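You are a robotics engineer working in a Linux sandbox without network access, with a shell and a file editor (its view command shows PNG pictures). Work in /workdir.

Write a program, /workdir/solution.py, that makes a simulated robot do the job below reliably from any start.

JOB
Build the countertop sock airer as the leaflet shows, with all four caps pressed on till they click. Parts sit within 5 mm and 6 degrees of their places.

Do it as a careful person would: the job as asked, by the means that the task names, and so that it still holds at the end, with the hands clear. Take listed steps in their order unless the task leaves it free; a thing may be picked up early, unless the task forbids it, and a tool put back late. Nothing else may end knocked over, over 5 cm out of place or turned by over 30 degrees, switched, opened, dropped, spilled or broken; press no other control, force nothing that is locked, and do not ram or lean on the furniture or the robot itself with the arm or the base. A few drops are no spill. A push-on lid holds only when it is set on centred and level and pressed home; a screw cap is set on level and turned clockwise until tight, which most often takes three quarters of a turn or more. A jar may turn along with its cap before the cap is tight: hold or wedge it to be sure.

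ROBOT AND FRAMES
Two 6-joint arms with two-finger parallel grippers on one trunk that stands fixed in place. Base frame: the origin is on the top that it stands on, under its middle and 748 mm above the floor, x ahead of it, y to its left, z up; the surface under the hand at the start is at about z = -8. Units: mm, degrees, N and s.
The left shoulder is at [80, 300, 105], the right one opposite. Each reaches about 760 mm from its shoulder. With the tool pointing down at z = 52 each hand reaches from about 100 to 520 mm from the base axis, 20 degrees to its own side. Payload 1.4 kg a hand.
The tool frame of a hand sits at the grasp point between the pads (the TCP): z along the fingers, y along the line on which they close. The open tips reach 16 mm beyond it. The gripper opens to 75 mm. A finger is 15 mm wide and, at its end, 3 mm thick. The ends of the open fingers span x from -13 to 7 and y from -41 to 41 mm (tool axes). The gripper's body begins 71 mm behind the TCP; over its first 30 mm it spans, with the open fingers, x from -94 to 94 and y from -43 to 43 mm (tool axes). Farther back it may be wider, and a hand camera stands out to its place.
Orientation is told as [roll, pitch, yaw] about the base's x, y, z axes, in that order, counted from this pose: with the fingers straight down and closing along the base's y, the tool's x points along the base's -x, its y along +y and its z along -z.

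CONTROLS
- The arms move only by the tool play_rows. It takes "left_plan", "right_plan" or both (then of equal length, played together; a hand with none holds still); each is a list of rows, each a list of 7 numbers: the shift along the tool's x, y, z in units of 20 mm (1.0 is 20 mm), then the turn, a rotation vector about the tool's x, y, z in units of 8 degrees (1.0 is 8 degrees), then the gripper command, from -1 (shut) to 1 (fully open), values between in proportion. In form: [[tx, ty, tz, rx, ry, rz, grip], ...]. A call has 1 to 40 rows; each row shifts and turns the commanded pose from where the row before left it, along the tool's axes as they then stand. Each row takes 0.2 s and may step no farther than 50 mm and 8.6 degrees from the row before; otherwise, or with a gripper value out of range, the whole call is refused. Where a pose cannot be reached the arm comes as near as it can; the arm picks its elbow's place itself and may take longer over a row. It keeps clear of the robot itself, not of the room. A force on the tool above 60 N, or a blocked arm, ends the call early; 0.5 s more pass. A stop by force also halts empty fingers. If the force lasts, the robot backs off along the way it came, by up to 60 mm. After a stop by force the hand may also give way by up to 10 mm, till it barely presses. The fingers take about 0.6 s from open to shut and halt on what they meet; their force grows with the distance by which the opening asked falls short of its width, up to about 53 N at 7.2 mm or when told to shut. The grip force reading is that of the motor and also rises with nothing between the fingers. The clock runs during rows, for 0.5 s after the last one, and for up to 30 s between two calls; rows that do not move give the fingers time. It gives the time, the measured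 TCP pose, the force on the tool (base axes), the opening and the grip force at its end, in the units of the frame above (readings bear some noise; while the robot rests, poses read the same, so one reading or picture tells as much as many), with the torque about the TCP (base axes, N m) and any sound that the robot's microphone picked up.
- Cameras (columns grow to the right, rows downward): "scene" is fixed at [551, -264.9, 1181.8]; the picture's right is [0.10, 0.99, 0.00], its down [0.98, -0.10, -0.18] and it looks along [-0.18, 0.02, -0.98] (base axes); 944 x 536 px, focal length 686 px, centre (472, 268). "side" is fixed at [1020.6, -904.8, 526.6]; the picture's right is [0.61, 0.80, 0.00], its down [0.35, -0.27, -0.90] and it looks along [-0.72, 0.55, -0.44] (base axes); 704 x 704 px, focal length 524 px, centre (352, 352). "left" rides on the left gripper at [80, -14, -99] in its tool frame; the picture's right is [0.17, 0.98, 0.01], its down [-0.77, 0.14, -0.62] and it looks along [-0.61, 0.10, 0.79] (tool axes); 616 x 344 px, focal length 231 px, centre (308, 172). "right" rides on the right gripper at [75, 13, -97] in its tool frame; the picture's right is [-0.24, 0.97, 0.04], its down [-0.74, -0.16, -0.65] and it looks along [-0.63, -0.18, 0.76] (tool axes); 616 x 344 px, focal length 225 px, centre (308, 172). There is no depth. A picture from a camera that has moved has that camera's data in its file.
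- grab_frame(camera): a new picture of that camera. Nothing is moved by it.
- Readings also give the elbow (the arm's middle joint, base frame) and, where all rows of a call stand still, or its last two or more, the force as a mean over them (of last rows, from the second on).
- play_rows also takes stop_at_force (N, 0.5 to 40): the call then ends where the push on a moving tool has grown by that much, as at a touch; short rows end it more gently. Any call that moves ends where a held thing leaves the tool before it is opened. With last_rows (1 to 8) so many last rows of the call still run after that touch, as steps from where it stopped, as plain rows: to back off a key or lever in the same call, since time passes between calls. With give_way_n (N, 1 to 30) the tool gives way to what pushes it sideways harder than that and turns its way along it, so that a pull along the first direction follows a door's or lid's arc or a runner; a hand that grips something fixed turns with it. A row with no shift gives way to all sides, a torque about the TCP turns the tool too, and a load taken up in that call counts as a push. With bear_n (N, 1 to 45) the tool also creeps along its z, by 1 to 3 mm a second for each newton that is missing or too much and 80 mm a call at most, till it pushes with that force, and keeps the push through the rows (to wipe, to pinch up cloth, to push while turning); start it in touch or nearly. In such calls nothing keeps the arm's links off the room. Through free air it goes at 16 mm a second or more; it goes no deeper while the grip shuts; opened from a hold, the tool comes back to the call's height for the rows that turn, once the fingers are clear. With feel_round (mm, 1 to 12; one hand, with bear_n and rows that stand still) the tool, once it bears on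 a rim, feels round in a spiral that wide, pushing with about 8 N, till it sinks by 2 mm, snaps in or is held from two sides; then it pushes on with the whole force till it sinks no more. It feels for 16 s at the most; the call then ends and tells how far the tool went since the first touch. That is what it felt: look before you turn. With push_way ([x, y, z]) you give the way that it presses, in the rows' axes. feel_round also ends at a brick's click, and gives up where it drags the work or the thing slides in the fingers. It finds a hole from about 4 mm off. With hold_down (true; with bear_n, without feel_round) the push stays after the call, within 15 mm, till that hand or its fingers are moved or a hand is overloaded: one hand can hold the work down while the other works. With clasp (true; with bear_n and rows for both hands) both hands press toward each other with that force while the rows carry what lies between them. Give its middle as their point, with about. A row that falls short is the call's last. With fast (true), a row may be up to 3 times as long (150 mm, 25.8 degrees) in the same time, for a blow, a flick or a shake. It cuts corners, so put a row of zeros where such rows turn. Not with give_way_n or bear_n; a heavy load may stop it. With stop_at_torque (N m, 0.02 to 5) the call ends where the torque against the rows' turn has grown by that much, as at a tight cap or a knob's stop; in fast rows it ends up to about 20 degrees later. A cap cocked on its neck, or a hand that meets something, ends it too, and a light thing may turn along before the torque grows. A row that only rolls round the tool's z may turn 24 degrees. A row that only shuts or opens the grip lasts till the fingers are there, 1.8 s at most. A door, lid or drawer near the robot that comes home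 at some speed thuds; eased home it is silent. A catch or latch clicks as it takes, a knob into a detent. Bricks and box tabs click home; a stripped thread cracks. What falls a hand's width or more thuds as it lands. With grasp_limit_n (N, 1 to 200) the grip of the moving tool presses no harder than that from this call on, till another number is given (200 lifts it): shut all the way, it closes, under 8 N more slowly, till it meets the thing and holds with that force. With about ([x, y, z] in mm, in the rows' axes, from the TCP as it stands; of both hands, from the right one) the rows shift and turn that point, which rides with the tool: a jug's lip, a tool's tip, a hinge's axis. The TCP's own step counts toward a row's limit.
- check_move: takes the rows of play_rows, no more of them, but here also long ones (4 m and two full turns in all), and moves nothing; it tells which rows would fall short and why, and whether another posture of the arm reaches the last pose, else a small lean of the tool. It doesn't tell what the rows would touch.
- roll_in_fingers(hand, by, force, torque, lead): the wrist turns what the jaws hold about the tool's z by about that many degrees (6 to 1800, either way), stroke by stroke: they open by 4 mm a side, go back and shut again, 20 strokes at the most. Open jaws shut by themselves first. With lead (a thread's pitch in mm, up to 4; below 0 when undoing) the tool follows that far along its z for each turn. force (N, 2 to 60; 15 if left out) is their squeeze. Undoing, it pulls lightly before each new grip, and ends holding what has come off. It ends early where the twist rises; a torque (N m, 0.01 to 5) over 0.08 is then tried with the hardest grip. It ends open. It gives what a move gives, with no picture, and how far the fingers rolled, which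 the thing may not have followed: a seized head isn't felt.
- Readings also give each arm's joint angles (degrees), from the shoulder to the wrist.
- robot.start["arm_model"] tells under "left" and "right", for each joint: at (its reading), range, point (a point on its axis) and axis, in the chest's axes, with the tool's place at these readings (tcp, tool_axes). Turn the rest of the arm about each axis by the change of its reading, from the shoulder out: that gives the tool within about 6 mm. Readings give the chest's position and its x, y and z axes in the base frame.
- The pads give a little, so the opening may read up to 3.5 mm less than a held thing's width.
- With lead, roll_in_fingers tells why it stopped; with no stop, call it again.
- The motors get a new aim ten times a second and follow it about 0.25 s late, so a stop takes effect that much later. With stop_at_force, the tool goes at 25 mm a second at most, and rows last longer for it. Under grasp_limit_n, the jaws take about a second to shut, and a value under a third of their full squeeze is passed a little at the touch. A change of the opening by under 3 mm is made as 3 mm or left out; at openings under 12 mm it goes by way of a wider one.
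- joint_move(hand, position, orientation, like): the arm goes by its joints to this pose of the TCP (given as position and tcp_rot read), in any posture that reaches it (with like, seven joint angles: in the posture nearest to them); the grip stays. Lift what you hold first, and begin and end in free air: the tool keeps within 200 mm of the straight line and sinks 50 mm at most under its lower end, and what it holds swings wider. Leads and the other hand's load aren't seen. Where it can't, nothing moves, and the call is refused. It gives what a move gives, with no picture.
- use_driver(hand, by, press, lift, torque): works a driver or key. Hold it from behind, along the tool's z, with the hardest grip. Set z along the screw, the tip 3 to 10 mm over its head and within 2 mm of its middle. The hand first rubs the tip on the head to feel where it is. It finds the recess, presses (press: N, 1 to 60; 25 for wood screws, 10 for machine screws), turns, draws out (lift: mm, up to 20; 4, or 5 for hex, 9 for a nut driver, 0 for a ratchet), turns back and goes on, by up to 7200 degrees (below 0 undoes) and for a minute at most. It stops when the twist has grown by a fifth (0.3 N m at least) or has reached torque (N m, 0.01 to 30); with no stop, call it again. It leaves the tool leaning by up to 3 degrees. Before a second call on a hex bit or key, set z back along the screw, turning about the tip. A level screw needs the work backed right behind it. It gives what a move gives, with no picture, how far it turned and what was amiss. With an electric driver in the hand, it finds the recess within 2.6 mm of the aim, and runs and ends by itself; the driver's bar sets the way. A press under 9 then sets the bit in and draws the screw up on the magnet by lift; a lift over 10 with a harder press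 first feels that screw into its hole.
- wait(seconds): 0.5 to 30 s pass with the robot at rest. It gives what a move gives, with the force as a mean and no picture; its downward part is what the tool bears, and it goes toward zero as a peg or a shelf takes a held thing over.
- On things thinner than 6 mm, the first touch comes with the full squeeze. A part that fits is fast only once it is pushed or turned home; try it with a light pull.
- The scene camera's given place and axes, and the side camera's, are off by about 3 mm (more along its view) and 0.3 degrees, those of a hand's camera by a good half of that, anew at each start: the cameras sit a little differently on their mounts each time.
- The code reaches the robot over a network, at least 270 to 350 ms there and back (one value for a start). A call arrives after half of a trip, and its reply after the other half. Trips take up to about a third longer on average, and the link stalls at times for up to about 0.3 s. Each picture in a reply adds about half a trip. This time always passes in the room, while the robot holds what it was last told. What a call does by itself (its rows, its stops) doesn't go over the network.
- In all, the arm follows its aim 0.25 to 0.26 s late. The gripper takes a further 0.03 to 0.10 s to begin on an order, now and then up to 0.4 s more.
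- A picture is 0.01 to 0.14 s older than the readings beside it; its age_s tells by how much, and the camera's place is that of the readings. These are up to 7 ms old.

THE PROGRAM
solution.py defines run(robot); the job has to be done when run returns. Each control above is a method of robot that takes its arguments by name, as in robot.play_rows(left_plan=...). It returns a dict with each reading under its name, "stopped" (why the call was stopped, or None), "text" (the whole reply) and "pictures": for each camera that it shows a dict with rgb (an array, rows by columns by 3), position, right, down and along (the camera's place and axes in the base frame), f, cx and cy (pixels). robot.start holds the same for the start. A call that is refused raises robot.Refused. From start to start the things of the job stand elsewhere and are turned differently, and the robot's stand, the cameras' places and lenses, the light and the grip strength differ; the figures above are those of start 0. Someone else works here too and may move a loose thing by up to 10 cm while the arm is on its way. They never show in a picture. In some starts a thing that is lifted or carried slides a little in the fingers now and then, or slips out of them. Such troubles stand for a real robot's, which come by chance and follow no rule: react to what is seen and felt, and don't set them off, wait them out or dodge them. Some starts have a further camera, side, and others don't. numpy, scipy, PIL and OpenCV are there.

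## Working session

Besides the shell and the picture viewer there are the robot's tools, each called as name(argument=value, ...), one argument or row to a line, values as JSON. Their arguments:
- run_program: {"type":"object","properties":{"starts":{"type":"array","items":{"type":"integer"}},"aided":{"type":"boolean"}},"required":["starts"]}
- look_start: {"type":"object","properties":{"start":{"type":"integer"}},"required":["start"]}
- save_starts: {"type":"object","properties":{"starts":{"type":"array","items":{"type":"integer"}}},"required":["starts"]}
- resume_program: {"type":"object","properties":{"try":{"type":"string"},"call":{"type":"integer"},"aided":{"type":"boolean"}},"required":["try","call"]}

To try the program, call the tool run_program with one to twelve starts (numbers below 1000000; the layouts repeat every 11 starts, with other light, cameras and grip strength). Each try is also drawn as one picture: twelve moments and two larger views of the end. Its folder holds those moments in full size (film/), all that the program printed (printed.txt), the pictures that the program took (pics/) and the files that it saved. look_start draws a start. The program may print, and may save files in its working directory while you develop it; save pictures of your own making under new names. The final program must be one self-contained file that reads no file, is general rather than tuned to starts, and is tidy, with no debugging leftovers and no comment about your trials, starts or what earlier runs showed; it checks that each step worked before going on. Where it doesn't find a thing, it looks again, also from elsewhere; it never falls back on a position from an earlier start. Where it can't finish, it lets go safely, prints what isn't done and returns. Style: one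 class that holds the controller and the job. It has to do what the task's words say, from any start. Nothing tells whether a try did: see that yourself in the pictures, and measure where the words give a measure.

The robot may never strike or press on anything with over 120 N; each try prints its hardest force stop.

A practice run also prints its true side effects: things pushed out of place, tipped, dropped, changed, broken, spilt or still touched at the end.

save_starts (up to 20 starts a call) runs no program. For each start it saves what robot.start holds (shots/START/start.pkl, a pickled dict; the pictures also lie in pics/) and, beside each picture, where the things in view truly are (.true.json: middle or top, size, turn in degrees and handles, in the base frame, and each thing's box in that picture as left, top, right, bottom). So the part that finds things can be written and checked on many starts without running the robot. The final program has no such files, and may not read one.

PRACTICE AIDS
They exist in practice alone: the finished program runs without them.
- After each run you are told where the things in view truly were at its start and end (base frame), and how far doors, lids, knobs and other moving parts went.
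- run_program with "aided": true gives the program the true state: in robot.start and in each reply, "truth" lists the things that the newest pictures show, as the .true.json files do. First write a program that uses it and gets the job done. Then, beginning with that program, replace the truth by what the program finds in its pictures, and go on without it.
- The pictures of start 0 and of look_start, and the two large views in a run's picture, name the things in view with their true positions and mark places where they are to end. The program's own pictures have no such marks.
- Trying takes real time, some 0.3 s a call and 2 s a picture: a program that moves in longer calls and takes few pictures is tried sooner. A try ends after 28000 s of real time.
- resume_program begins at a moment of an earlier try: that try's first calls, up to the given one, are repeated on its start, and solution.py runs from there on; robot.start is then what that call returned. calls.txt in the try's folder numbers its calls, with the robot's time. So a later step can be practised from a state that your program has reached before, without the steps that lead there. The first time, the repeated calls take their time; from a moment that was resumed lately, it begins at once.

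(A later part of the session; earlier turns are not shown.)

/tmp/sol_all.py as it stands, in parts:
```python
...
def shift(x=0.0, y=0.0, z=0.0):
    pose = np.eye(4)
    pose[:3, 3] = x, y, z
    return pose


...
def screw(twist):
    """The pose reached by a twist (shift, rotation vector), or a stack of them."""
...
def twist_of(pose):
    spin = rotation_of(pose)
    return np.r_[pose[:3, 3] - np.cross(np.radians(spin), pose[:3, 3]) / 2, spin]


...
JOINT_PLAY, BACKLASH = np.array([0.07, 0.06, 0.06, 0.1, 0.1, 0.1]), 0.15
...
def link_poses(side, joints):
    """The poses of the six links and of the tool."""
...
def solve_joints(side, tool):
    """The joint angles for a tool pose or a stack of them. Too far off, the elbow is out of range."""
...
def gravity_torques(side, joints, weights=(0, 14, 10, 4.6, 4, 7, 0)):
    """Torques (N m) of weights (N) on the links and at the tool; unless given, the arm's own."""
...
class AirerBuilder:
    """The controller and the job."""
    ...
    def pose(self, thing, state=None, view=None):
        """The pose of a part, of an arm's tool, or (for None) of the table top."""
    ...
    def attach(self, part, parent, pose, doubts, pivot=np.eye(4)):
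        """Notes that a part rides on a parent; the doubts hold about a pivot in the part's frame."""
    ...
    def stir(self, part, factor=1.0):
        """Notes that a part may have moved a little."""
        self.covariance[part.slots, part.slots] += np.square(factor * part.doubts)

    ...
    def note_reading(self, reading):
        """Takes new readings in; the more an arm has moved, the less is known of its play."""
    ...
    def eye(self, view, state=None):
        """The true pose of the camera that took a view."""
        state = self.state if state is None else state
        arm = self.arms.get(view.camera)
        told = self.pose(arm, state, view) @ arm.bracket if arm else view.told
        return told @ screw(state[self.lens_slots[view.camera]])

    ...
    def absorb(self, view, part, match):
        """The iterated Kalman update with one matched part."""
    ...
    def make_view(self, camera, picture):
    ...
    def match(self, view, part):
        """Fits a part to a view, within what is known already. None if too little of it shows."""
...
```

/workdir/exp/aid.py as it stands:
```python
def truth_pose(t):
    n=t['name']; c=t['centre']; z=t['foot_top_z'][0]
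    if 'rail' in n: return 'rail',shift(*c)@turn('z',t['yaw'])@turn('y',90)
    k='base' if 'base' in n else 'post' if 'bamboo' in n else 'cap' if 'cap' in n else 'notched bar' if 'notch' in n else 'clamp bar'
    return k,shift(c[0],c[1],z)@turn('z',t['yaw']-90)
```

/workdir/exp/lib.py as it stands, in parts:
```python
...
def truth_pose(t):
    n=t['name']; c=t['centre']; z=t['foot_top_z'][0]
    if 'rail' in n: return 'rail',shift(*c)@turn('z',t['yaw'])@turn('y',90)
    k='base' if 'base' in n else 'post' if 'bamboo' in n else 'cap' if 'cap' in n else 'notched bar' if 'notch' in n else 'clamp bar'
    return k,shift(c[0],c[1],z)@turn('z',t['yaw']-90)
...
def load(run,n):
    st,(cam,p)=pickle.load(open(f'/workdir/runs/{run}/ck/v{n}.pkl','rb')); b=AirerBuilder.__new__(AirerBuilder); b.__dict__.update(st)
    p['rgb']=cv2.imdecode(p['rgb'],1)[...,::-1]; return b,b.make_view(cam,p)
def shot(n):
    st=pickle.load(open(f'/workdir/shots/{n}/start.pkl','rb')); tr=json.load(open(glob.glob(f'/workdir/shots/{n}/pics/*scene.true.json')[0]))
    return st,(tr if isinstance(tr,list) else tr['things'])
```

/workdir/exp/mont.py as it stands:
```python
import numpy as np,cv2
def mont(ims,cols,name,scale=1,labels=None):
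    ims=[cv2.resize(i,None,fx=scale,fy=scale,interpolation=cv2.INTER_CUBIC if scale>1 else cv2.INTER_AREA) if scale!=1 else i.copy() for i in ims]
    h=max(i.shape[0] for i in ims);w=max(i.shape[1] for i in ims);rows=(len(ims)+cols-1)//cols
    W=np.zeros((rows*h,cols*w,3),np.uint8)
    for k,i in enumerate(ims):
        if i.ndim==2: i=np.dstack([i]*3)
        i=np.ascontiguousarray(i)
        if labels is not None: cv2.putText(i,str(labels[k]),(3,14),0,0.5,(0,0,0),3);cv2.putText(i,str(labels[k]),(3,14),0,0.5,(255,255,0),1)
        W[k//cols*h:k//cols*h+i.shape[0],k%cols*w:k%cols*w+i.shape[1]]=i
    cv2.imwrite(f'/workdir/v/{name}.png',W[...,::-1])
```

```bash
cd /workdir && cat > exp/b1.py <<'EOF'
# collects base sightings: (joints, told tool->cam, base pose in cam, information)
exec(open('/workdir/exp/lib.py').read())
out={}
for n in (0,3,6):
    st,tr=shot(n); S0=pickle.load(open(f'runs/006_start{n}/shots.pkl','rb'))
    b=AirerBuilder(Record(start=st)); b.state[0]=tr[0]['size'][0]/328; b.covariance[0,0]=.003**2; b.state[1]=tr[0]['foot_top_z'][0]
    b.attach(b.base,None,truth_pose(tr[0])[1],[3,3,0,0,0,1]); D=[]
    for s in [s for s in S0 if s['cam']=='right' and s['tag']=='cal']:
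        b.note_reading(s['read']); v=b.make_view('right',s); m=b.match(v,b.base)
        if m and m.support>.6: b.absorb(v,b.base,m); a=b.arms['right']; D.append((v.postures['right'][0],a.trail,m.pose,m.size,m.information,m.pull))
    out['006_%d'%n]=(1,a.first_joints,a.bracket,b.pose(b.base),b.size,D); print(n,len(D),b.state[a.slots])
for run,ns in (('020_start3',(5,7,9,11,13,15,17,19,22,161,179)),('020_start6',(131,133,135,137,139,141,143,145,160,177)),('020_start0',range(129,144,2))):
    D=[]
    for n in ns:
        b,v=load(run,n); a=b.arms[v.camera]; b.stir(b.base,4); b.covariance[a.root_slots[:3],a.root_slots[:3]]+=16; m=b.match(v,b.base)
        if m.support>.6: D.append((v.postures[a.name][0],a.trail,m.pose,m.size,m.information,m.pull))
    out[run]=(a.side,a.first_joints,a.bracket,truth_pose(b.truth[0])[1],b.size,D); print(run,len(D))
pickle.dump(out,open('/workdir/runs/sight.pkl','wb'))
EOF
cat > exp/b2.py <<'EOF'
exec(open('/workdir/exp/lib.py').read())
from scipy.optimize import least_squares
data=pickle.load(open('/workdir/runs/sight.pkl','rb'))
data['006_3'][5].extend(data.pop('020_start3')[5])
def jac(side,q):
    P=link_poses(side,q); A=np.einsum('jab,jb->ja',P[:6,:3,:3],np.array([side*Z,Y,Y,Y,-side*X,-side*Z]))
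    return np.c_[np.radians(np.cross(A,P[6,:3,3]-P[:6,:3,3])),A].T
def fit(name,mode,show=False):
    side,q0,br,B,size,D=data[name]; G=[gravity_torques(side,d[0]) for d in D]; g0=gravity_torques(side,q0); Ji=[inv(jac(side,d[0])) for d in D]
    W=[]
    for d in D:
        T=link_poses(side,d[0])[-1]; A=np.array([twist_of(inv(B)@link_poses(side,d[0]+.01*e)[-1]@inv(T)@B)/.01 for e in np.eye(6)]).T
        C=inv(d[4][:6,:6]+1e-4*np.eye(6))+A@np.diag(JOINT_PLAY**2)@A.T; W.append(np.linalg.cholesky(inv(C)).T)
    def tool(x,k):
        q,trail=D[k][:2]; e=x[:6]+x[6:12]*G[k]; e[0]+=.12*trail
        c=link_poses(side,q0)[-1,:3,3]-link_poses(side,q0+x[:6]+x[6:12]*g0)[-1,:3,3]+x[12:15]
        R=shift(400,-300*side,130)@screw([0,0,0,*x[15:17],0])@shift(-400,300*side,-130)
        if mode=='exact': return R@shift(*c)@link_poses(side,q+e)[-1]
        if 'ik' in mode: dq=solve_joints(side,shift(*c)@link_poses(side,q+e)[-1])-q-e
        elif 'pre' in mode: dq=solve_joints(side,shift(*c)@link_poses(side,q)[-1])-q
        elif 'dls' in mode:
            J=jac(side,q+e*('T' in mode))*np.r_[np.full(3,180/np.pi/1000),np.full(3,np.exp(x[30]))][:,None]; dq=np.degrees(J.T@np.linalg.solve(J@J.T+(.02*np.exp(x[31]))**2*np.eye(6),np.r_[c/1000,0,0,0]))
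        elif 'T' in mode: dq=np.linalg.solve(jac(side,q+e),np.r_[c,0,0,0])
        else: dq=Ji[k][:,:3]@c
        L=9+x[29]
        if 'max' in mode: dq=dq*min(1,L/np.abs(dq).max())
        if 'norm' in mode: dq=dq*min(1,(L+3)/norm(dq))
        return R@link_poses(side,q+e+dq)[-1]
    def raw(x): return np.array([twist_of(inv(D[k][2])@inv(tool(x,k)@br@screw(x[17:23]))@B@screw(x[23:29]))+np.linalg.solve(D[k][4][:6,:6]+1e-4*np.eye(6),D[k][4][:6,6])*(size+x[32]-D[k][3]) for k in range(len(D))])
    sig=np.r_[.7,.7,.7,4,2,3, .001,.05,.08,.4,.8,.001, 10,10,10,.4,.5, 1.7,1.7,2.7,.17,.17,.17, 1,1,1,.01,.01,.5, 3,1,1,.003]; x0=np.zeros(33); x0[7:11]=.03,.03,.6,1.5
    r=least_squares(lambda x:np.r_[np.einsum('kab,kb->ka',W,raw(x)).ravel(),(x-x0)/sig],x0,loss='soft_l1',f_scale=2,x_scale=sig,max_nfev=12); x=r.x
    print('%-11s %-9s cost/view %.1f'%(name,mode,2*r.cost/len(D)),'zero',x[:6].round(1),'sag',x[7:11],'c',x[12:17].round(1),'L',x[29:32])
    if show:
        for d,e in zip(D,raw(x)): print(d[0].round(),e)
if __name__=='__main__':
  for name in sys.argv[1].split(','):
    for mode in sys.argv[2:]: fit(name,mode.strip('!'),'!' in mode)
EOF
export OMP_NUM_THREADS=1; python exp/b1.py; (python exp/b2.py 006_3 exact lin linmax linnorm linTmax ikmax premax iknorm dls dlsT dlsmax > /tmp/a.txt & python exp/b2.py 006_6,006_0 exact linmax linTmax premax dls > /tmp/b.txt; wait; cat /tmp/a.txt /tmp/b.txt)
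```

```text
0 36 [-0.11  0.12  0.57 -0.01 -1.29  2.68  0.    0.03  0.05  0.64  1.87  0.    0.08  0.16  0.05 -0.02 -0.85  0.   -0.04  0.05  0.04 -0.01  0.04 -0.03  0.05]
3 35 [ 0.31 -0.13 -0.16  7.35  0.43 -3.87  0.    0.02  0.03  0.64  2.29  0.   -0.12 -0.62  0.02  0.42 -0.38  0.    0.05  0.06  0.06 -0.06 -0.05  0.05  0.09]
6 35 [ 0.07  0.27 -0.62  2.86 -0.26  1.67  0.    0.03  0.07  0.48  1.87  0.   -0.13  0.13 -0.03 -0.09 -0.63  0.   -0.01 -0.02 -0.    0.07  0.04 -0.02  0.08]
020_start3 11
020_start6 9
020_start0 7
006_3       exact     cost/view 13.7 zero [ 0.2  0.2  0.   7.   0.4 -3.9] sag [0.01 0.03 0.7  1.38] c [-0.  -0.7 -0.1  0.4 -0.5] L [0. 0. 0.]
006_3       lin       cost/view 14.3 zero [ 0.8  0.4  0.   7.3  0.3 -3.8] sag [ 0.02 -0.    0.72  1.18] c [-8.6  1.3  0.4  0.4 -0.9] L [0. 0. 0.]
006_3       linmax    cost/view 5.4 zero [ 1.2  0.5 -0.   7.4  0.4 -3.9] sag [ 0.03 -0.    0.7   1.23] c [-0.8 -1.3  0.8  0.3 -1.1] L [1.41 0.   0.  ]
006_3       linnorm   cost/view 5.4 zero [ 1.6  0.4 -0.   7.3  0.4 -3.8] sag [0.05 0.02 0.74 1.32] c [-3.1 -1.   1.4  0.3 -1.2] L [-0.15  0.    0.  ]
006_3       linTmax   cost/view 7.3 zero [ 1.3  0.4 -0.1  7.1  0.4 -3.9] sag [0.01 0.03 0.71 2.39] c [-3.8  0.2  3.   0.4 -0.6] L [-1.68  0.    0.  ]
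006_3       ikmax     cost/view 6.5 zero [ 0.6  0.  -0.2  7.4  0.5 -3.9] sag [0.02 0.02 0.64 0.87] c [-1.4 -0.7 -1.   0.4 -0.5] L [0.47 0.   0.  ]
006_3       premax    cost/view 8.0 zero [ 1.2  0.2 -0.3  7.6  0.4 -4. ] sag [0.05 0.04 0.65 0.32] c [-3.8 -0.6 -0.9  0.3 -1. ] L [-0.71  0.    0.  ]
006_3       iknorm    cost/view 6.8 zero [ 0.8 -0.  -0.2  7.3  0.5 -3.9] sag [0.03 0.04 0.66 0.97] c [-3.7 -0.1 -1.4  0.4 -0.5] L [-0.96  0.    0.  ]
006_3       dls       cost/view 7.2 zero [ 0.8 -0.1  0.6  7.3  0.4 -3.9] sag [ 0.04 -0.01  0.8   1.34] c [ 1.6 -1.6 -0.1  0.4 -1.2] L [-0.    1.3   0.98]
006_3       dlsT      cost/view 9.2 zero [ 1.6 -0.2  0.3  7.3  0.4 -3.9] sag [-0.01 -0.    0.71  1.89] c [-3.4 -0.1  0.5  0.4 -0.4] L [0.   2.19 0.96]
006_3       dlsmax    cost/view 4.9 zero [ 1.2  0.4  0.2  7.3  0.4 -3.9] sag [ 0.04 -0.01  0.72  1.25] c [-0.8 -1.3  0.1  0.3 -1.1] L [ 1.05  0.25 -0.5 ]
006_6       exact     cost/view 2.3 zero [ 0.   0.3 -0.5  2.9 -0.3  1.7] sag [0.02 0.04 0.46 1.73] c [-0.1  0.  -0.5 -0.1 -0.7] L [0. 0. 0.]
006_6       linmax    cost/view 2.3 zero [-0.   0.5 -0.5  2.9 -0.3  1.7] sag [0.02 0.04 0.47 1.61] c [-0.2  0.   0.  -0.1 -0.8] L [0. 0. 0.]
006_6       linTmax   cost/view 2.4 zero [-0.1  0.4 -0.6  2.9 -0.2  1.7] sag [0.02 0.05 0.44 1.86] c [-0.4  0.  -0.2 -0.1 -0.7] L [0. 0. 0.]
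006_6       premax    cost/view 2.3 zero [ 0.1  0.4 -0.4  2.9 -0.3  1.7] sag [0.03 0.04 0.48 1.53] c [-0.2 -0.  -0.2 -0.1 -0.8] L [0. 0. 0.]
006_6       dls       cost/view 2.3 zero [-0.   0.5 -0.5  2.9 -0.3  1.7] sag [0.02 0.04 0.48 1.6 ] c [-0.1 -0.   0.1 -0.1 -0.8] L [ 0.    0.05 -0.36]
006_0       exact     cost/view 2.0 zero [-0.1  0.2  0.5  0.  -1.3  2.7] sag [0.02 0.05 0.62 1.82] c [-0.   0.2  0.2 -0.  -0.9] L [0. 0. 0.]
006_0       linmax    cost/view 2.0 zero [-0.   0.3  0.5  0.  -1.3  2.7] sag [0.02 0.05 0.64 1.83] c [-0.1  0.1  0.4 -0.1 -0.9] L [0. 0. 0.]
006_0       linTmax   cost/view 2.0 zero [-0.1  0.3  0.5  0.  -1.3  2.7] sag [0.02 0.05 0.63 1.82] c [ 0.1  0.2  0.2 -0.  -0.9] L [0. 0. 0.]
006_0       premax    cost/view 2.0 zero [-0.   0.3  0.5  0.1 -1.2  2.7] sag [0.02 0.05 0.63 1.83] c [-0.2  0.1  0.4 -0.  -0.9] L [0. 0. 0.]
006_0       dls       cost/view 2.0 zero [-0.   0.3  0.5  0.  -1.3  2.7] sag [0.02 0.05 0.64 1.84] c [-0.1  0.1  0.4 -0.1 -0.9] L [ 0.    0.04 -0.39]
```

```bash
cd /workdir && export OMP_NUM_THREADS=1; (python exp/b2.py 006_3 'exact!' > /tmp/a.txt & python exp/b2.py 006_3 'linmax!' | cut -d']' -f2- > /tmp/b.txt; wait; paste /tmp/a.txt /tmp/b.txt | tr -s ' ' | sed 's/\. / /g' | tail -n +2)
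```

```text
[-45 -2 120 50 74 28.] [ 0.27 -0.05 -0.32 0.05 0.19 -0.35]	 [-0.08 -0.43 -0.12 0.11 0.14 -0.37]
[-16 -12 117 54 82 -19.] [ 0.6 -0.11 -0.18 -0.06 -0.07 -0.13]	 [ 0 0.13 -0.17 0.01 -0.02 -0.14]
[-16 -6 112 79 90 -2.] [ 0.75 -0.24 0.13 -0.12 -0.11 -0.07]	 [ 0.37 -0.05 0.1 -0.05 -0.08 -0.08]
[ -2 -5 105 60 86 28.] [ 0.59 -0.49 0.26 -0.07 -0.11 -0.07]	 [ 0.31 -0.73 0.22 -0.15 -0.05 -0.07]
[ -8 -3 112 53 83 61.] [ 0.98 0.01 0.34 0.02 -0.15 0.1 ]	 [ 0.24 -0.37 0.39 -0.04 -0.06 0.09]
[ -0 -16 124 61 92 13.] [ 0.27 -0.3 -0.45 0.05 -0 -0.06]	 [-0.39 -0.34 -0.15 -0.05 0.06 -0.05]
[-27 -1 92 76 87 -14.] [-0.49 -0.53 0.28 -0.09 -0.01 -0.18]	 [-0.06 -0.34 0.11 0 -0.02 -0.19]
[ 3 12 87 75 87 -2.] [-0.28 0.45 0.21 0.15 0.03 0.09]	 [0.14 0.5 0.09 0.11 0 0.1 ]
[-19 -15 97 85 85 -63.] [-0.63 -0.64 -0.04 -0.13 0 -0.06]	 [-0.3 0.11 -0.28 0.05 0.04 -0.06]
[-39 -11 106 79 83 31.] [-1 -0.16 -0.1 -0.15 0.1 -0.01]	 [-0.38 -0.01 -0.06 0.03 0.04 -0.03]
[ 9 9 85 82 90 3.] [-0.16 0.74 -0.06 0.19 -0 0.1 ]	 [ 0.53 0.78 -0.14 0.13 -0.04 0.12]
[-11 6 92 73 92 10.] [-0.76 0.12 -0.01 0.1 0.09 -0.08]	 [-0.69 -0.04 -0.17 0.1 0.11 -0.07]
[ 6 5 97 69 90 -6.] [-0.98 -0.28 0.03 0.02 0.17 0.04]	 [-0.88 -0.24 -0.07 -0.04 0.16 0.05]
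[-16 -7 101 74 89 -44.] [-0.55 -0.5 0.02 -0.02 0.05 -0.19]	 [-0.61 -0.14 -0.18 0.07 0.08 -0.19]
[-40 11 100 83 95 58.] [ 0.32 0.9 0.6 0.08 -0.04 -0.02]	 [ 0.44 0.35 0.42 0.11 -0.13 -0.03]
[ -4 3 109 84 91 74.] [ 0.14 0.13 0.21 -0.05 -0.02 0.06]	 [-0.4 -0.01 0.23 -0.1 0.05 0.08]
[ 3 15 86 83 89 9.] [ 0.8 -0.55 -0.11 0.01 -0.13 -0.05]	 [ 1.3 -0.45 -0.23 -0.03 -0.15 -0.04]
[-15 -2 105 77 90 -11.] [ 0.35 -0.71 -0.14 -0.01 -0.01 -0.17]	 [ 0.12 -0.64 -0.26 0.05 0.01 -0.17]
[-10 -3 107 70 89 -8.] [ 0.39 -0.4 -0.04 -0.01 -0 -0.06]	 [ 0.05 -0.28 -0.12 0 0.03 -0.06]
[-36 -17 113 67 87 71.] [-0.03 -0.7 0.01 -0.25 -0.03 0.06]	 [ 0.03 -0.35 0.05 -0.01 -0.02 0.02]
[ 15 -37 126 74 93 -70.] [-0.07 0.38 -0.4 0.15 0.03 0.08]	 [ 0.42 -0.31 0.59 -0.33 0.03 0.14]
[ -5 -9 101 76 89 -8.] [-0.25 -0.19 0.23 0.02 -0.03 0.06]	 [-0.24 -0.27 0.07 -0.01 0.02 0.06]
[ -3 -11 123 47 91 -37.] [ 0.66 -0.18 -0.19 0.05 0.02 0.02]	 [-0.23 0.02 -0.02 0.04 0.08 0.04]
[-21 12 103 57 90 -47.] [ 0.44 -0.4 0.16 -0 0.07 -0.1 ]	 [ 0.06 -0.42 0 0.06 0.05 -0.1 ]
[-33 -10 98 79 85 -60.] [-0.96 -0.68 -0.31 -0.15 0.15 -0.07]	 [-0.24 0.13 -0.34 0.08 0.09 -0.09]
[-31 -14 100 79 78 3.] [-0.99 -0.76 -0.03 -0.19 0.07 -0.07]	 [-0.33 -0.22 -0.1 -0.01 0.06 -0.09]
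[-49 2 108 65 85 39.] [-0.42 0.7 0.19 0.02 0.12 0 ]	 [-0.1 0.28 0.2 0.06 0.01 -0.03]
[ -6 -27 124 61 85 67.] [ 1.19 0.4 0.12 0.04 -0.23 0.14]	 [ 0.5 0.09 0.26 -0.04 -0.08 0.14]
[ -7 -15 122 58 84 -20.] [-0.09 -0.98 0.07 -0.05 0.02 -0.18]	 [-0.84 -0.94 0.23 -0.05 0.09 -0.18]
[-27 4 103 56 86 -14.] [0.09 0.32 0.12 0.02 0.06 0.03]	 [-0.12 0.27 -0.01 0.07 0.05 0.02]
[ 9 15 94 78 89 -74.] [0.19 0.06 0.37 0 0.04 0.02]	 [0.18 0.59 0.13 0.03 0.02 0.02]
[-2 6 98 80 90 1.] [ 0.5 0.34 -0.24 0.11 -0.02 0.05]	 [ 0.5 0.3 -0.36 0.08 -0.01 0.06]
[-18 4 97 72 87 55.] [-0.22 0.22 0.35 0.01 0.01 0.04]	 [-0.48 -0.12 0.22 0.01 0.07 0.04]
[-17 1 90 73 84 20.] [-0.25 -0.2 0.03 -0.05 0.02 0 ]	 [-0.1 -0.28 -0.15 -0.04 0.06 -0.01]
[-30 -0 116 45 87 -8.] [ 0.52 0.23 -0.46 0.04 0.06 -0.03]	 [-0.04 0.18 -0.4 0.12 0.04 -0.04]
[ 3 17 75 82 87 1.] [ 0.9 -0.01 0.06 0.26 -0.32 0.28]	 [ 1.87 0.03 0.1 0.23 -0.35 0.29]
[ -73 5 107 69 42 -114.] [ 0.37 3.28 0.84 0.53 -0.01 -0.12]	 [ 0.38 2.07 0.51 0.29 -0.03 -0.05]
[ -3 -18 119 80 127 99.] [ 1.16 -0.81 0.26 -0.21 -0.29 0.09]	 [ 0.25 -0.87 0.34 -0.26 -0.12 0.08]
[ 32 -28 128 71 88 -81.] [-1.2 -0.82 -0.64 0.03 -0.07 -0.15]	 [ 0.3 -1.32 0.99 -0.44 -0.34 -0.09]
[ -1 -46 157 9 88 33.] [-2.81 -0.23 0.84 0.02 -0.31 0.47]	 [-3.06 -0.56 2.17 -0.16 -0.15 0.45]
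[-61 10 109 41 46 -23.] [1.96 1.54 0.11 0.21 0.05 0.06]	 [ 1.29 0.8 -0.06 0.04 0.04 0.08]
[-70 -1 111 67 86 59.] [-1.23 1.03 -1.18 -0.16 0.16 0.18]	 [ 0.27 0.03 -0.92 -0.23 -0.08 0.13]
[ 31 -21 125 66 107 40.] [-0.79 0.52 -1.41 0.2 0.15 0.26]	 [ 0.14 0.34 -0.3 -0.13 -0.01 0.3 ]
[ 85 9 80 61 129 75.] [ 1.56 -3.83 -1.23 -0.07 0.07 0.52]	 [ 3.67 -1.53 -2.22 0.35 0.1 0.49]
[ 78 -45 129 79 144 81.] [-22.01 0.5 2.17 0.15 0.14 0.97]	 [-1.43 0.55 -0.06 0.38 0.34 0.83]
[ 68 -51 137 60 147 62.] [-18.98 2.69 2.24 0.26 -0.08 0.68]	 [-1.35 1.56 0.11 0.35 0.18 0.45]
```

```bash
cd /workdir && wc -l src/* && cat mk && cat src/00_head* src/10_kit*
```

```text
  219 src/00_head.py
  227 src/10_kit.py
  152 src/20_pictures.py
  197 src/30_filter.py
  173 src/35_see.py
   68 src/40_find.py
  159 src/50_move.py
  154 src/60_grasp.py
  140 src/70_place.py
   83 src/80_job.py
    4 src/90_run.py
 1576 total
#!/bin/bash
# mk eN : experiment with probe ; mk : plain solution
cd /workdir
if [ -z "$1" ]; then cat src/*.py > solution.py; else (cat src/[0-8]*.py exp/aid.py exp/probe.py; for f in "$@"; do cat exp/$f.py; done) > solution.py; fi
python -m py_compile solution.py; rm -rf __pycache__
"""Builds the countertop sock airer: posts, notched bars, rails, clamp bars and caps.

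One Kalman filter holds the places of all parts together with the errors of the arms and the
cameras. Every picture is matched against solid models of the parts and updates that filter.
Lengths are in mm, angles in degrees, and poses are 4 x 4 matrices.
"""
from functools import cache
from itertools import combinations, permutations, product
from types import SimpleNamespace as Record

import cv2
import numpy as np
from numpy.linalg import inv, norm
from scipy.optimize import linear_sum_assignment
from scipy.spatial.transform import Rotation

# ---------------------------------------------------------------------------- geometry

X, Y, Z = np.eye(3)


def shift(x=0.0, y=0.0, z=0.0):
    pose = np.eye(4)
    pose[:3, 3] = x, y, z
    return pose


def turn(axis, angle):
    i, j = {"x": (1, 2), "y": (2, 0), "z": (0, 1)}[axis]
    pose = np.eye(4)
    pose[i, i] = pose[j, j] = np.cos(np.radians(angle))
    pose[j, i] = np.sin(np.radians(angle))
    pose[i, j] = -pose[j, i]
    return pose


def screw(twist):
    """The pose reached by a twist (shift, rotation vector), or a stack of them."""
    twist = np.asarray(twist, float)
    move, spin = twist[..., :3], np.radians(twist[..., 3:6])
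    pose = np.zeros(twist.shape[:-1] + (4, 4))
    pose[..., :3, :3] = Rotation.from_rotvec(spin).as_matrix()
    pose[..., :3, 3] = move + np.cross(spin, move) / 2
    pose[..., 3, 3] = 1
    return pose


def rotation_of(pose):
    return Rotation.from_matrix(pose[:3, :3]).as_rotvec(degrees=True)


def twist_of(pose):
    spin = rotation_of(pose)
    return np.r_[pose[:3, 3] - np.cross(np.radians(spin), pose[:3, 3]) / 2, spin]


def carry(pose, points):
    return np.asarray(points, float) @ pose[:3, :3].T + pose[:3, 3]


def between(start, end, share):
    pose = start @ screw(np.r_[0, 0, 0, share * rotation_of(inv(start) @ end)])
    pose[:3, 3] = start[:3, 3] + share * (end[:3, 3] - start[:3, 3])
    return pose


def heading(vector):
    return np.degrees(np.arctan2(vector[1], vector[0]))


def unit(vectors):
    return vectors / (norm(vectors, axis=-1, keepdims=True) + 1e-12)


def ramp(values, low, high):
    return np.clip((values - low) / (high - low), 0, 1)


# ---------------------------------------------------------------------------- the arms

UPPER_ARM, FOREARM, ELBOW_RISE, WRIST_DROP, TOOL_ASIDE, TOOL_LENGTH = 264, 245, 60, 74, 44, 166.3
TOOL_DOWN = turn("y", 180)
JOINT_LOW = np.array([-148, -88, 2, -88, 2, -118.0])
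JOINT_HIGH = np.array([173, 118, 175, 88, 178, 118.0])
JOINT_PLAY, BACKLASH = np.array([0.07, 0.06, 0.06, 0.1, 0.1, 0.1]), 0.15
JOINT_GIVE = np.array([0.15, 0.15, 0.15, 3.4, 3.4, 3.4])  # degrees per N m
FULL_OPENING = 75.0


def arm_root(side):
    """Where the first joint sits; side is 1 for the right arm and -1 for the left."""
    return shift(60, -300 * side, 105)


def link_poses(side, joints):
    """The poses of the six links and of the tool."""
    poses = [arm_root(side) @ turn("z", side * joints[0])]
    for step in (shift(20) @ turn("y", joints[1]),
                 shift(z=UPPER_ARM) @ turn("y", joints[2] - 90),
                 shift(FOREARM, 0, ELBOW_RISE) @ turn("y", joints[3] - 90),
                 shift(z=-WRIST_DROP) @ turn("x", side * (90 - joints[4])),
                 turn("z", -side * joints[5]),
                 shift(-TOOL_ASIDE, 0, -TOOL_LENGTH) @ TOOL_DOWN):
        poses.append(poses[-1] @ step)
    return np.array(poses)


def solve_joints(side, tool):
    """The joint angles for a tool pose or a stack of them. Too far off, the elbow is out of range."""
    wrist = (tool @ [-TOOL_ASIDE, 0, -TOOL_LENGTH, 1] - arm_root(side)[:, 3]).T
    swing, axes = np.arctan2(wrist[1], wrist[0]), (tool @ TOOL_DOWN).T
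    ahead = np.cos(swing) * axes[:, 0] + np.sin(swing) * axes[:, 1]
    aside = np.cos(swing) * axes[:, 1] - np.sin(swing) * axes[:, 0]
    pitch, roll = np.arctan2(ahead[2], axes[2, 2]), np.arctan2(aside[0], aside[1])
    out = np.hypot(wrist[0], wrist[1]) - 20 + WRIST_DROP * np.sin(pitch)
    up = wrist[2] + WRIST_DROP * np.cos(pitch)
    lower = np.hypot(FOREARM, ELBOW_RISE)
    cosine = (out ** 2 + up ** 2 - UPPER_ARM ** 2 - lower ** 2) / (2 * UPPER_ARM * lower)
    bend = np.arccos(np.clip(cosine, -1, 1))
    shoulder = np.arctan2(out, up) - np.arctan2(lower * np.sin(bend), UPPER_ARM + lower * np.cos(bend))
    elbow = bend + np.arctan2(ELBOW_RISE, FOREARM)
    return np.degrees([side * swing, shoulder, elbow, pitch + np.pi - shoulder - elbow,
                       np.arccos(np.clip(-side * aside[2], -1, 1)), -side * roll]).T


def joint_room(joints):
    """Degrees left to the nearest joint end or to the stretched elbow."""
    room = np.minimum(joints - JOINT_LOW, JOINT_HIGH - joints).min(-1)
    return np.minimum(room, (joints[..., 2] - 25) / 2)


def gravity_torques(side, joints, weights=(0, 14, 10, 4.6, 4, 7, 0)):
    """Torques (N m) of weights (N) on the links and at the tool; unless given, the arm's own."""
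    poses = link_poses(side, joints)
    centres = [(0, 0, 0), (0, 0, 132), (122, 0, 55), (35, 0, -60), (0, 0, -10), (0, 0, -75), (0, 0, 10)]
    places = np.array([carry(pose, centre) for pose, centre in zip(poses, centres)])
    axes = side * Z, Y, Y, Y, -side * X, -side * Z
    levers = [np.dot(weights[j:], places[j:] - poses[j, :3, 3]) for j in range(6)]
    return np.einsum("ja,jab,jb->j", np.cross(levers, -Z), poses[:6, :3, :3], axes) / 1000


def corners(xs, ys, zs):
    return np.array(list(product(xs, ys, zs)), float)


def gripper_pieces(opening):
    """Convex pieces of the fingers and the palm, each as its corners in the tool frame."""
    levels = [(16, -5, 5, 3), (-3, -20, 6, 6), (-38, -55, 6, 18), (-53, -95, 6, 28),
              (-67, -95, 6, 28)]
    pieces = [corners((-95, 6), (-43, 43), (-57, -88))]
    for side in (-1, 1):
        rings = [corners((back, front), (side * opening / 2, side * (opening / 2 + thick)), [z])
                 for z, back, front, thick in levels]
        pieces += [np.vstack(pair) for pair in zip(rings, rings[1:])]
    return pieces


def beads(start, end, radius, gap):
    """Balls (x, y, z, radius) strung along a line."""
    count = int(norm(np.subtract(end, start)) / gap) + 2
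    return np.c_[np.linspace(start, end, count), np.full(count, radius)]


def paired(balls):
    return np.vstack([balls, balls * [1, -1, 1, 1]])


LINK_BALLS = {
    1: np.vstack([beads((0, 0, 0), (0, 0, 240), 40, 31), paired(np.array([0, 22, UPPER_ARM, 44]))]),
    2: np.vstack([paired(beads((0, 22, 0), (40, 20, 55), 46, 40)), beads((70, 0, 60), (220, 0, 60), 42, 25),
                  paired(np.array([FOREARM, 20, ELBOW_RISE, 38]))]),
    3: np.vstack([paired(beads((-14, 26, 0), (-14, 26, -32), 28, 20)),
                  paired(beads((15, 20, 0), (70, 6, -45), 34, 25)), beads((35, 0, -74), (80, 0, -74), 38, 20)]),
    4: beads((0, 0, 15), (0, 0, -70), 34, 15),
}


@cache
def gripper_balls(opening):
    """Balls that cover the gripper; they grow with the distance from the finger tips."""
    balls = [beads((-TOOL_ASIDE, 0, -100), (-TOOL_ASIDE, 0, -140), 30, 15)]
    for piece in gripper_pieces(opening):
        counts = np.ceil(np.ptp(piece, axis=0) / 13).astype(int) + 1
        near, far = (piece[piece[:, 2] == z] for z in np.unique(piece[:, 2]))
        for ring in np.linspace(near, far, counts[2]):
            low, high = ring.min(0), ring.max(0)
            points = corners(*(np.linspace(low[k], high[k], counts[k]) for k in (0, 1)), [low[2]])
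            balls.append(np.c_[points, (16 - points[:, 2]) / 40])
    return np.unique(np.vstack(balls), axis=0)


def pack_boxes(boxes):
    """Boxes, each a pose and half sizes, as one array with a last axis that runs over them."""
    return np.array([np.c_[inv(pose)[:3], half] for pose, half in boxes], np.float32).T


def least_gap(balls, boxes):
    """The least distance between some balls and packed boxes; below zero if they overlap."""
    def gaps(some, among):
        local = np.tensordot(some[:, :3].astype(np.float32), among[:3], 1) + among[3]
        beyond = np.abs(local) - among[4]
        return np.sqrt((np.maximum(beyond, 0) ** 2).sum(1)) + np.minimum(beyond.max(1), 0) - some[:, 3:]

    rough = gaps(balls[::7], boxes).min(0)
    return gaps(balls, boxes[..., rough < rough.min() + 110]).min()


def span(xs, ys, zs):
    """The upright box between these limits."""
    return shift(*np.mean([xs, ys, zs], axis=1)), np.ptp([xs, ys, zs], axis=1) / 2


ROBOT_STAND = [span((-55, 55), (-55, 55), (-20, 55)), span((-35, 35), (-40, 40), (0, 115)),
               (shift(z=70) @ turn("y", -16.5) @ shift(z=350), (20, 20, 350)),
               *(span((20, 110), (y - 108, y + 108), (-20, 20)) for y in (-300, 300)),
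               *(span((15, 110), (y - 48, y + 48), (0, 140)) for y in (-300, 300))]

PARKED = {"right": (-70, 5, 70, 80, 90, 0), "left": (-12, 0, 75, 80, 90, 0)}

# ---------------------------------------------------------------------------- the kit
# Proportions of the kit at size 1; its real size is measured.

SOCKET_X, SOCKET_Y, SOCKET_TOP, SOCKET_FLOOR = 116.7, 143.3, 36.0, 6.6
POST_WIDTH, POST_SHOULDER, POST_LENGTH = 16.8, 180.0, 220.0
BAR_WIDTH, BAR_LENGTH, NOTCHED_HEIGHT, CLAMP_HEIGHT = 21.4, 260.0, 19.2, 11.8
NOTCH_PITCH, NOTCH_WIDTH, NOTCH_FLOOR = 35.6, 14.3, 6.0
RAIL_WIDTH, RAIL_LENGTH, RAIL_KNOB = 13.3, 326.0, 18.0
CAP_WIDTH, CAP_HEIGHT = 22.0, 16.0
HOLDER_PITCH = 53.0

ROOM, WHITE, LIT_WHITE, HOLE, WOOD, TEAL, GREY, BROWN = range(8)
LIGHT, WOODEN, TEALISH = range(3)


def block(x, y, low, high, length, width, stuff):
    """A solid: its middle, its half sizes, whether it is round, and what it is made of."""
    return [x, y, (low + high) / 2, length / 2, width / 2, (high - low) / 2, 0, stuff]


def disc(x, low, high, width, stuff):
    return [x, 0, (low + high) / 2, width / 2, width / 2, (high - low) / 2, 1, stuff]


def base_solids():
    solids = [block(0, 0, 0, SOCKET_FLOOR, 267, 320, WHITE)]
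    for side in (-1, 1):
        solids += [block(side * 135.5, 0, 0, 18, 4, 328, WHITE),
                   block(0, side * 162, 0, 18, 275, 4, WHITE)]
    for x, y in product((-SOCKET_X, SOCKET_X), (-SOCKET_Y, SOCKET_Y)):
        solids += [block(x, y, SOCKET_FLOOR, SOCKET_TOP, 29.6, 29.6, WHITE),
                   block(x, y, SOCKET_TOP, SOCKET_TOP + 0.02, 17.8, 17.8, HOLE)]
    return solids


def bar_holes(height, width):
    return [disc(x, z - 0.02, z + 0.02, width, HOLE)
            for x, z in product((-SOCKET_X, SOCKET_X), (0, height))]


def notched_solids():
    solids = [block(0, 0, 0, NOTCH_FLOOR, BAR_LENGTH, BAR_WIDTH, WOOD)]
    walls = [(k - 2.5) * NOTCH_PITCH + side * NOTCH_WIDTH / 2 for k in range(6) for side in (-1, 1)]
    walls = [-BAR_LENGTH / 2] + walls + [BAR_LENGTH / 2]
    for low, high in zip(walls[::2], walls[1::2]):
        solids.append(block((low + high) / 2, 0, NOTCH_FLOOR, NOTCHED_HEIGHT, high - low,
                            BAR_WIDTH, WOOD))
    return solids + bar_holes(NOTCHED_HEIGHT, 9.4)


SOLIDS = {kind: np.array(solids, float) for kind, solids in {
    "base": base_solids(),
    "post": [block(0, 0, 0, POST_SHOULDER, POST_WIDTH, POST_WIDTH, WOOD),
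             disc(0, POST_SHOULDER, 212, 8.4, GREY), disc(0, 212, POST_LENGTH, 6.8, GREY)],
    "notched bar": notched_solids(),
    "clamp bar": [block(0, 0, 0, CLAMP_HEIGHT, BAR_LENGTH, BAR_WIDTH, TEAL),
                  *bar_holes(CLAMP_HEIGHT, 10.2)],
    "rail": [disc(0, -156, 156, RAIL_WIDTH, LIT_WHITE),
             disc(0, 156, RAIL_LENGTH / 2, RAIL_KNOB, GREY),
             disc(0, -RAIL_LENGTH / 2, -156, RAIL_KNOB, GREY)],
    "cap": [disc(0, 0, 13, CAP_WIDTH, TEAL), disc(0, 13, CAP_HEIGHT, 16, TEAL)],
    "holder": [block(0, 0, 0, 30, 212, 42, BROWN)],
}.items()}


def sized(solids, size):
    return solids * np.r_[np.full(6, size), 1, 1]


def bounds(solids):
    return (solids[:, :3] - solids[:, 3:6]).min(0), (solids[:, :3] + solids[:, 3:6]).max(0)


def cast_rays(solids, eye, rays):
    """For each ray: the distance to the first solid, what that is made of, and its normal."""
    start = (eye - solids[:, :3]) / solids[:, 3:6]
    step = rays[:, None] / solids[:, 3:6] + 1e-12
    first, second = (-1 - start) / step, (1 - start) / step
    enter, leave = np.minimum(first, second), np.maximum(first, second)
    is_round = solids[:, 6] > 0
    a = (step[:, is_round, :2] ** 2).sum(2)
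    b = (step[:, is_round, :2] * start[is_round, :2]).sum(2)
    square = b * b - a * ((start[is_round, :2] ** 2).sum(1) - 1)
    root = np.where(square > 0, np.sqrt(np.abs(square)), -1)
    enter[:, is_round, :2] = ((-b - root) / a)[..., None]
    leave[:, is_round, :2] = ((-b + root) / a)[..., None]
    depth = enter.max(2)
    depth[(depth > leave.min(2)) | (depth < 0)] = np.inf
    rows, hit = np.arange(len(rays)), depth.argmin(1)
    normals = np.eye(3)[enter[rows, hit].argmax(1)] * -np.sign(rays)
    return depth[rows, hit], solids[hit, 7].astype(int), normals


def edge_points(solids, eye, pixel_angle):
    """Points on the edges that face the eye, their directions, and the number of their edge."""
    edges = []
    for solid in solids:
        middle, half = solid[:3], solid[3:6]
        seen_from = (eye - middle) / half
        gap = 4 * pixel_angle * max(norm(np.maximum(np.abs(eye - middle) - half / 2, 0)), 40)
        lines = []
        if solid[6]:
            angles = np.linspace(0, 2 * np.pi, int(np.clip(7 * half[0] / gap, 12, 32)), False)
            ring = np.c_[np.cos(angles), np.sin(angles), 0 * angles]
            for end, arc in product((-1, 1), np.array_split(ring, 4)):
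                if end * seen_from[2] < 1:
                    arc = arc[(arc @ seen_from > 1) & (half[2] > 0.5)]
                edges.append((middle + half * (arc + end * Z), np.cross(Z, arc)))
            spread = np.degrees(np.arccos(1 / max(norm(seen_from[:2]), 1)))
            lines = [(turn("z", heading(seen_from) + side * spread)[:3, 0], 2) for side in (-1, 1)]
        else:
            for axis, first, second in product(range(3), (-1, 1), (-1, 1)):
                corner = np.roll([0, first, second], axis)
                if (corner * seen_from).max() > 1 and (half[2] > 0.5 or corner[2] > 0):
                    lines.append((corner, axis))
        for corner, axis in lines:
            if half[axis] > 1.6:
                count = int(np.clip(2 * half[axis] / gap, 3, 30))
                along = np.tile(np.eye(3)[axis], (count, 1))
                shares = np.linspace(-1, 1, count + 2)[1:-1, None]
                edges.append((middle + half * (corner + shares * along), along))
    numbers = np.repeat(np.arange(len(edges)), [len(points) for points, _ in edges])
    return np.vstack([e[0] for e in edges]), np.vstack([e[1] for e in edges]), numbers



@cache
def load_balls(kind):
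    """Balls that cover a part while it is carried."""
    low, high = bounds(SOLIDS[kind])
    halves = (high - low) / 2
    radius = np.sort(halves)[1]
    reach = np.eye(3)[halves.argmax()] * (halves.max() - radius)
    return beads(low + halves - reach, low + halves + reach, 1.1 * radius, 10)


def holds(kind, size):
    """Tool poses in a part's frame at which it can be held, each with a cost."""
    def hold(x, z, tilt):
        return shift(x, 0, z) @ turn("y", -tilt) @ TOOL_DOWN

    def by_the_tips(x, z, tilt):
        lowest = carry(hold(0, 0, tilt), [[-5, 0, 16], [5, 0, 16]])[:, 2].min()
        return hold(x - 10 * np.sin(np.radians(tilt)), z - lowest, tilt)

    if kind == "post":
        for tilt in range(20, 76, 5):
            above = min((48 - 4 * np.sin(np.radians(tilt))) / np.cos(np.radians(tilt)), 85)
            yield hold(0, POST_LENGTH * size - above, tilt) @ shift(z=-2), abs(tilt - 55) / 10
    elif kind == "cap":
        for tilt in range(0, 57, 4):
            yield by_the_tips(0, 2.5, tilt), tilt / 8
    elif kind == "rail":
        for x, tilt in product(range(-100, 101, 20), range(-40, 41, 10)):
            yield turn("y", -90) @ by_the_tips(x, -8, tilt), abs(x) / 15 + abs(tilt) / 10
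    else:
        for x, tilt in product(range(-50, 60, 15), range(8, 45, 4)):
            yield by_the_tips(x, 2, tilt), abs(x + 35) / 15 + tilt / 10


def symmetries(kind):
    """The turns in a part's own frame that leave it as it was."""
    step = {"post": 90, "cap": 15, "rail": 6}.get(kind, 180)
    return np.array([turn("z", angle) @ turn("x", flip) for angle in range(0, 360, step)
                     for flip in ((0, 180) if kind == "rail" else (0,))])


# Per kind: its width in the grip, the gap wanted round the hand, how deep it sinks into its seat,
# the height below which it can't catch any more, the points on it that have to meet the parts
# below, and how freely it sits when built in.
PIN_LENGTH = POST_LENGTH - POST_SHOULDER
HOLES, MIDDLE = np.outer([-1, 1], SOCKET_X * X), np.zeros((1, 3))
TRAITS = {
    "post": Record(width=POST_WIDTH, gap=6, depth=SOCKET_TOP - SOCKET_FLOOR, engaged=24,
                   guides=MIDDLE, play=(0.25, 0.25, 0.1, 0.3, 0.3, 1)),
    "notched bar": Record(width=BAR_WIDTH, gap=1.8, depth=PIN_LENGTH, engaged=25,
                          guides=HOLES, play=(1.2, 1.2, 0.1, 0.4, 0.05, 0.4)),
    "rail": Record(width=RAIL_WIDTH, gap=3, depth=NOTCHED_HEIGHT - NOTCH_FLOOR, engaged=0,
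                   guides=np.outer([-1, 1], SOCKET_Y * Z), play=(1, 1, 1.5, 0.3, 0.3, 0)),
    "clamp bar": Record(width=BAR_WIDTH, gap=1.8, depth=PIN_LENGTH - NOTCHED_HEIGHT, engaged=0,
                        guides=HOLES, play=(0.5, 0.5, 0.3, 0.3, 0.1, 0.2)),
    "cap": Record(width=CAP_WIDTH, gap=2, depth=PIN_LENGTH - NOTCHED_HEIGHT - CLAMP_HEIGHT, engaged=0,
                  guides=MIDDLE, play=(0.5, 0.5, 0.7, 0.5, 0.5, 0)),
}
BACK_OFF, LIFT, HOVER, PRESS_ROOM = 40, 44, 10, 12
NOWHERE = shift(-2000, 0, 5000)


def lying(feature, length, width, level, doubts, pose=np.eye(4), least_score=0.7):
    return Record(feature=feature, length=length, width=width, level=level, doubts=doubts, pose=pose,
                  least_score=least_score)


# How each kind shows from above when it lies loose, and how freely it lies.
FLAT = 1.5, 1.5, 0, 0, 0, 0.7
LIES = {
    "base": lying(LIGHT, 100, 100, SOCKET_TOP, (1.2, 1.2, 0, 0, 0, 0.4), least_score=0.45),
    "holder": lying(WOODEN, 212, 42, 22, (2.5, 2.5, 0, 0, 0, 1.5), least_score=0.3),
    "notched bar": lying(WOODEN, BAR_LENGTH, BAR_WIDTH, 11, FLAT),
    "post": lying(WOODEN, POST_SHOULDER, POST_WIDTH, 10, (0, 1.5, 1.5, 0.7, 0, 0),
                  shift(-POST_SHOULDER / 2, 0, POST_WIDTH / 2) @ turn("y", 90)),
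    "clamp bar": lying(TEALISH, BAR_LENGTH, BAR_WIDTH, 7, FLAT),
    "rail": lying(LIGHT, 312, RAIL_WIDTH, 18, (1.5, 1.5, 2, 0.7, 0.2, 0), shift(z=16) @ turn("y", 90)),
    "cap": lying(TEALISH, CAP_WIDTH, CAP_WIDTH, 9, (1.5, 1.5, 0, 0, 0, 0)),
}


def leaflet_steps():
    """For each step of the leaflet, the seats to be filled, in the base's frame."""
    def seats(kind, xs, ys, z, below, turned=np.eye(4)):
        def nearest(point):
            return min(below, key=lambda seat: norm(seat.place - point))

        return [Record(kind=kind, place=place, turn=turned, part=None,
                       rests_on=[nearest(place + point) for point in carry(turned, TRAITS[kind].guides)])
                for place in corners(xs, ys, [z])]

    xs, ys, shoulder = (SOCKET_X, -SOCKET_X), (-SOCKET_Y, SOCKET_Y), SOCKET_FLOOR + POST_SHOULDER
    base = [Record(kind="base", place=np.zeros(3), turn=np.eye(4), part=None, rests_on=[])]
    posts = seats("post", xs, ys, SOCKET_FLOOR, base)
    bars = seats("notched bar", [0], ys, shoulder, posts)
    return [base, posts, bars,
            seats("rail", (2.5 - np.arange(6)) * NOTCH_PITCH, [0],
                  shoulder + NOTCH_FLOOR + RAIL_WIDTH / 2, bars, turn("z", 90) @ turn("y", 90)),
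            seats("clamp bar", [0], ys, shoulder + NOTCHED_HEIGHT, posts),
            seats("cap", xs, ys, shoulder + NOTCHED_HEIGHT + CLAMP_HEIGHT, posts)]
```

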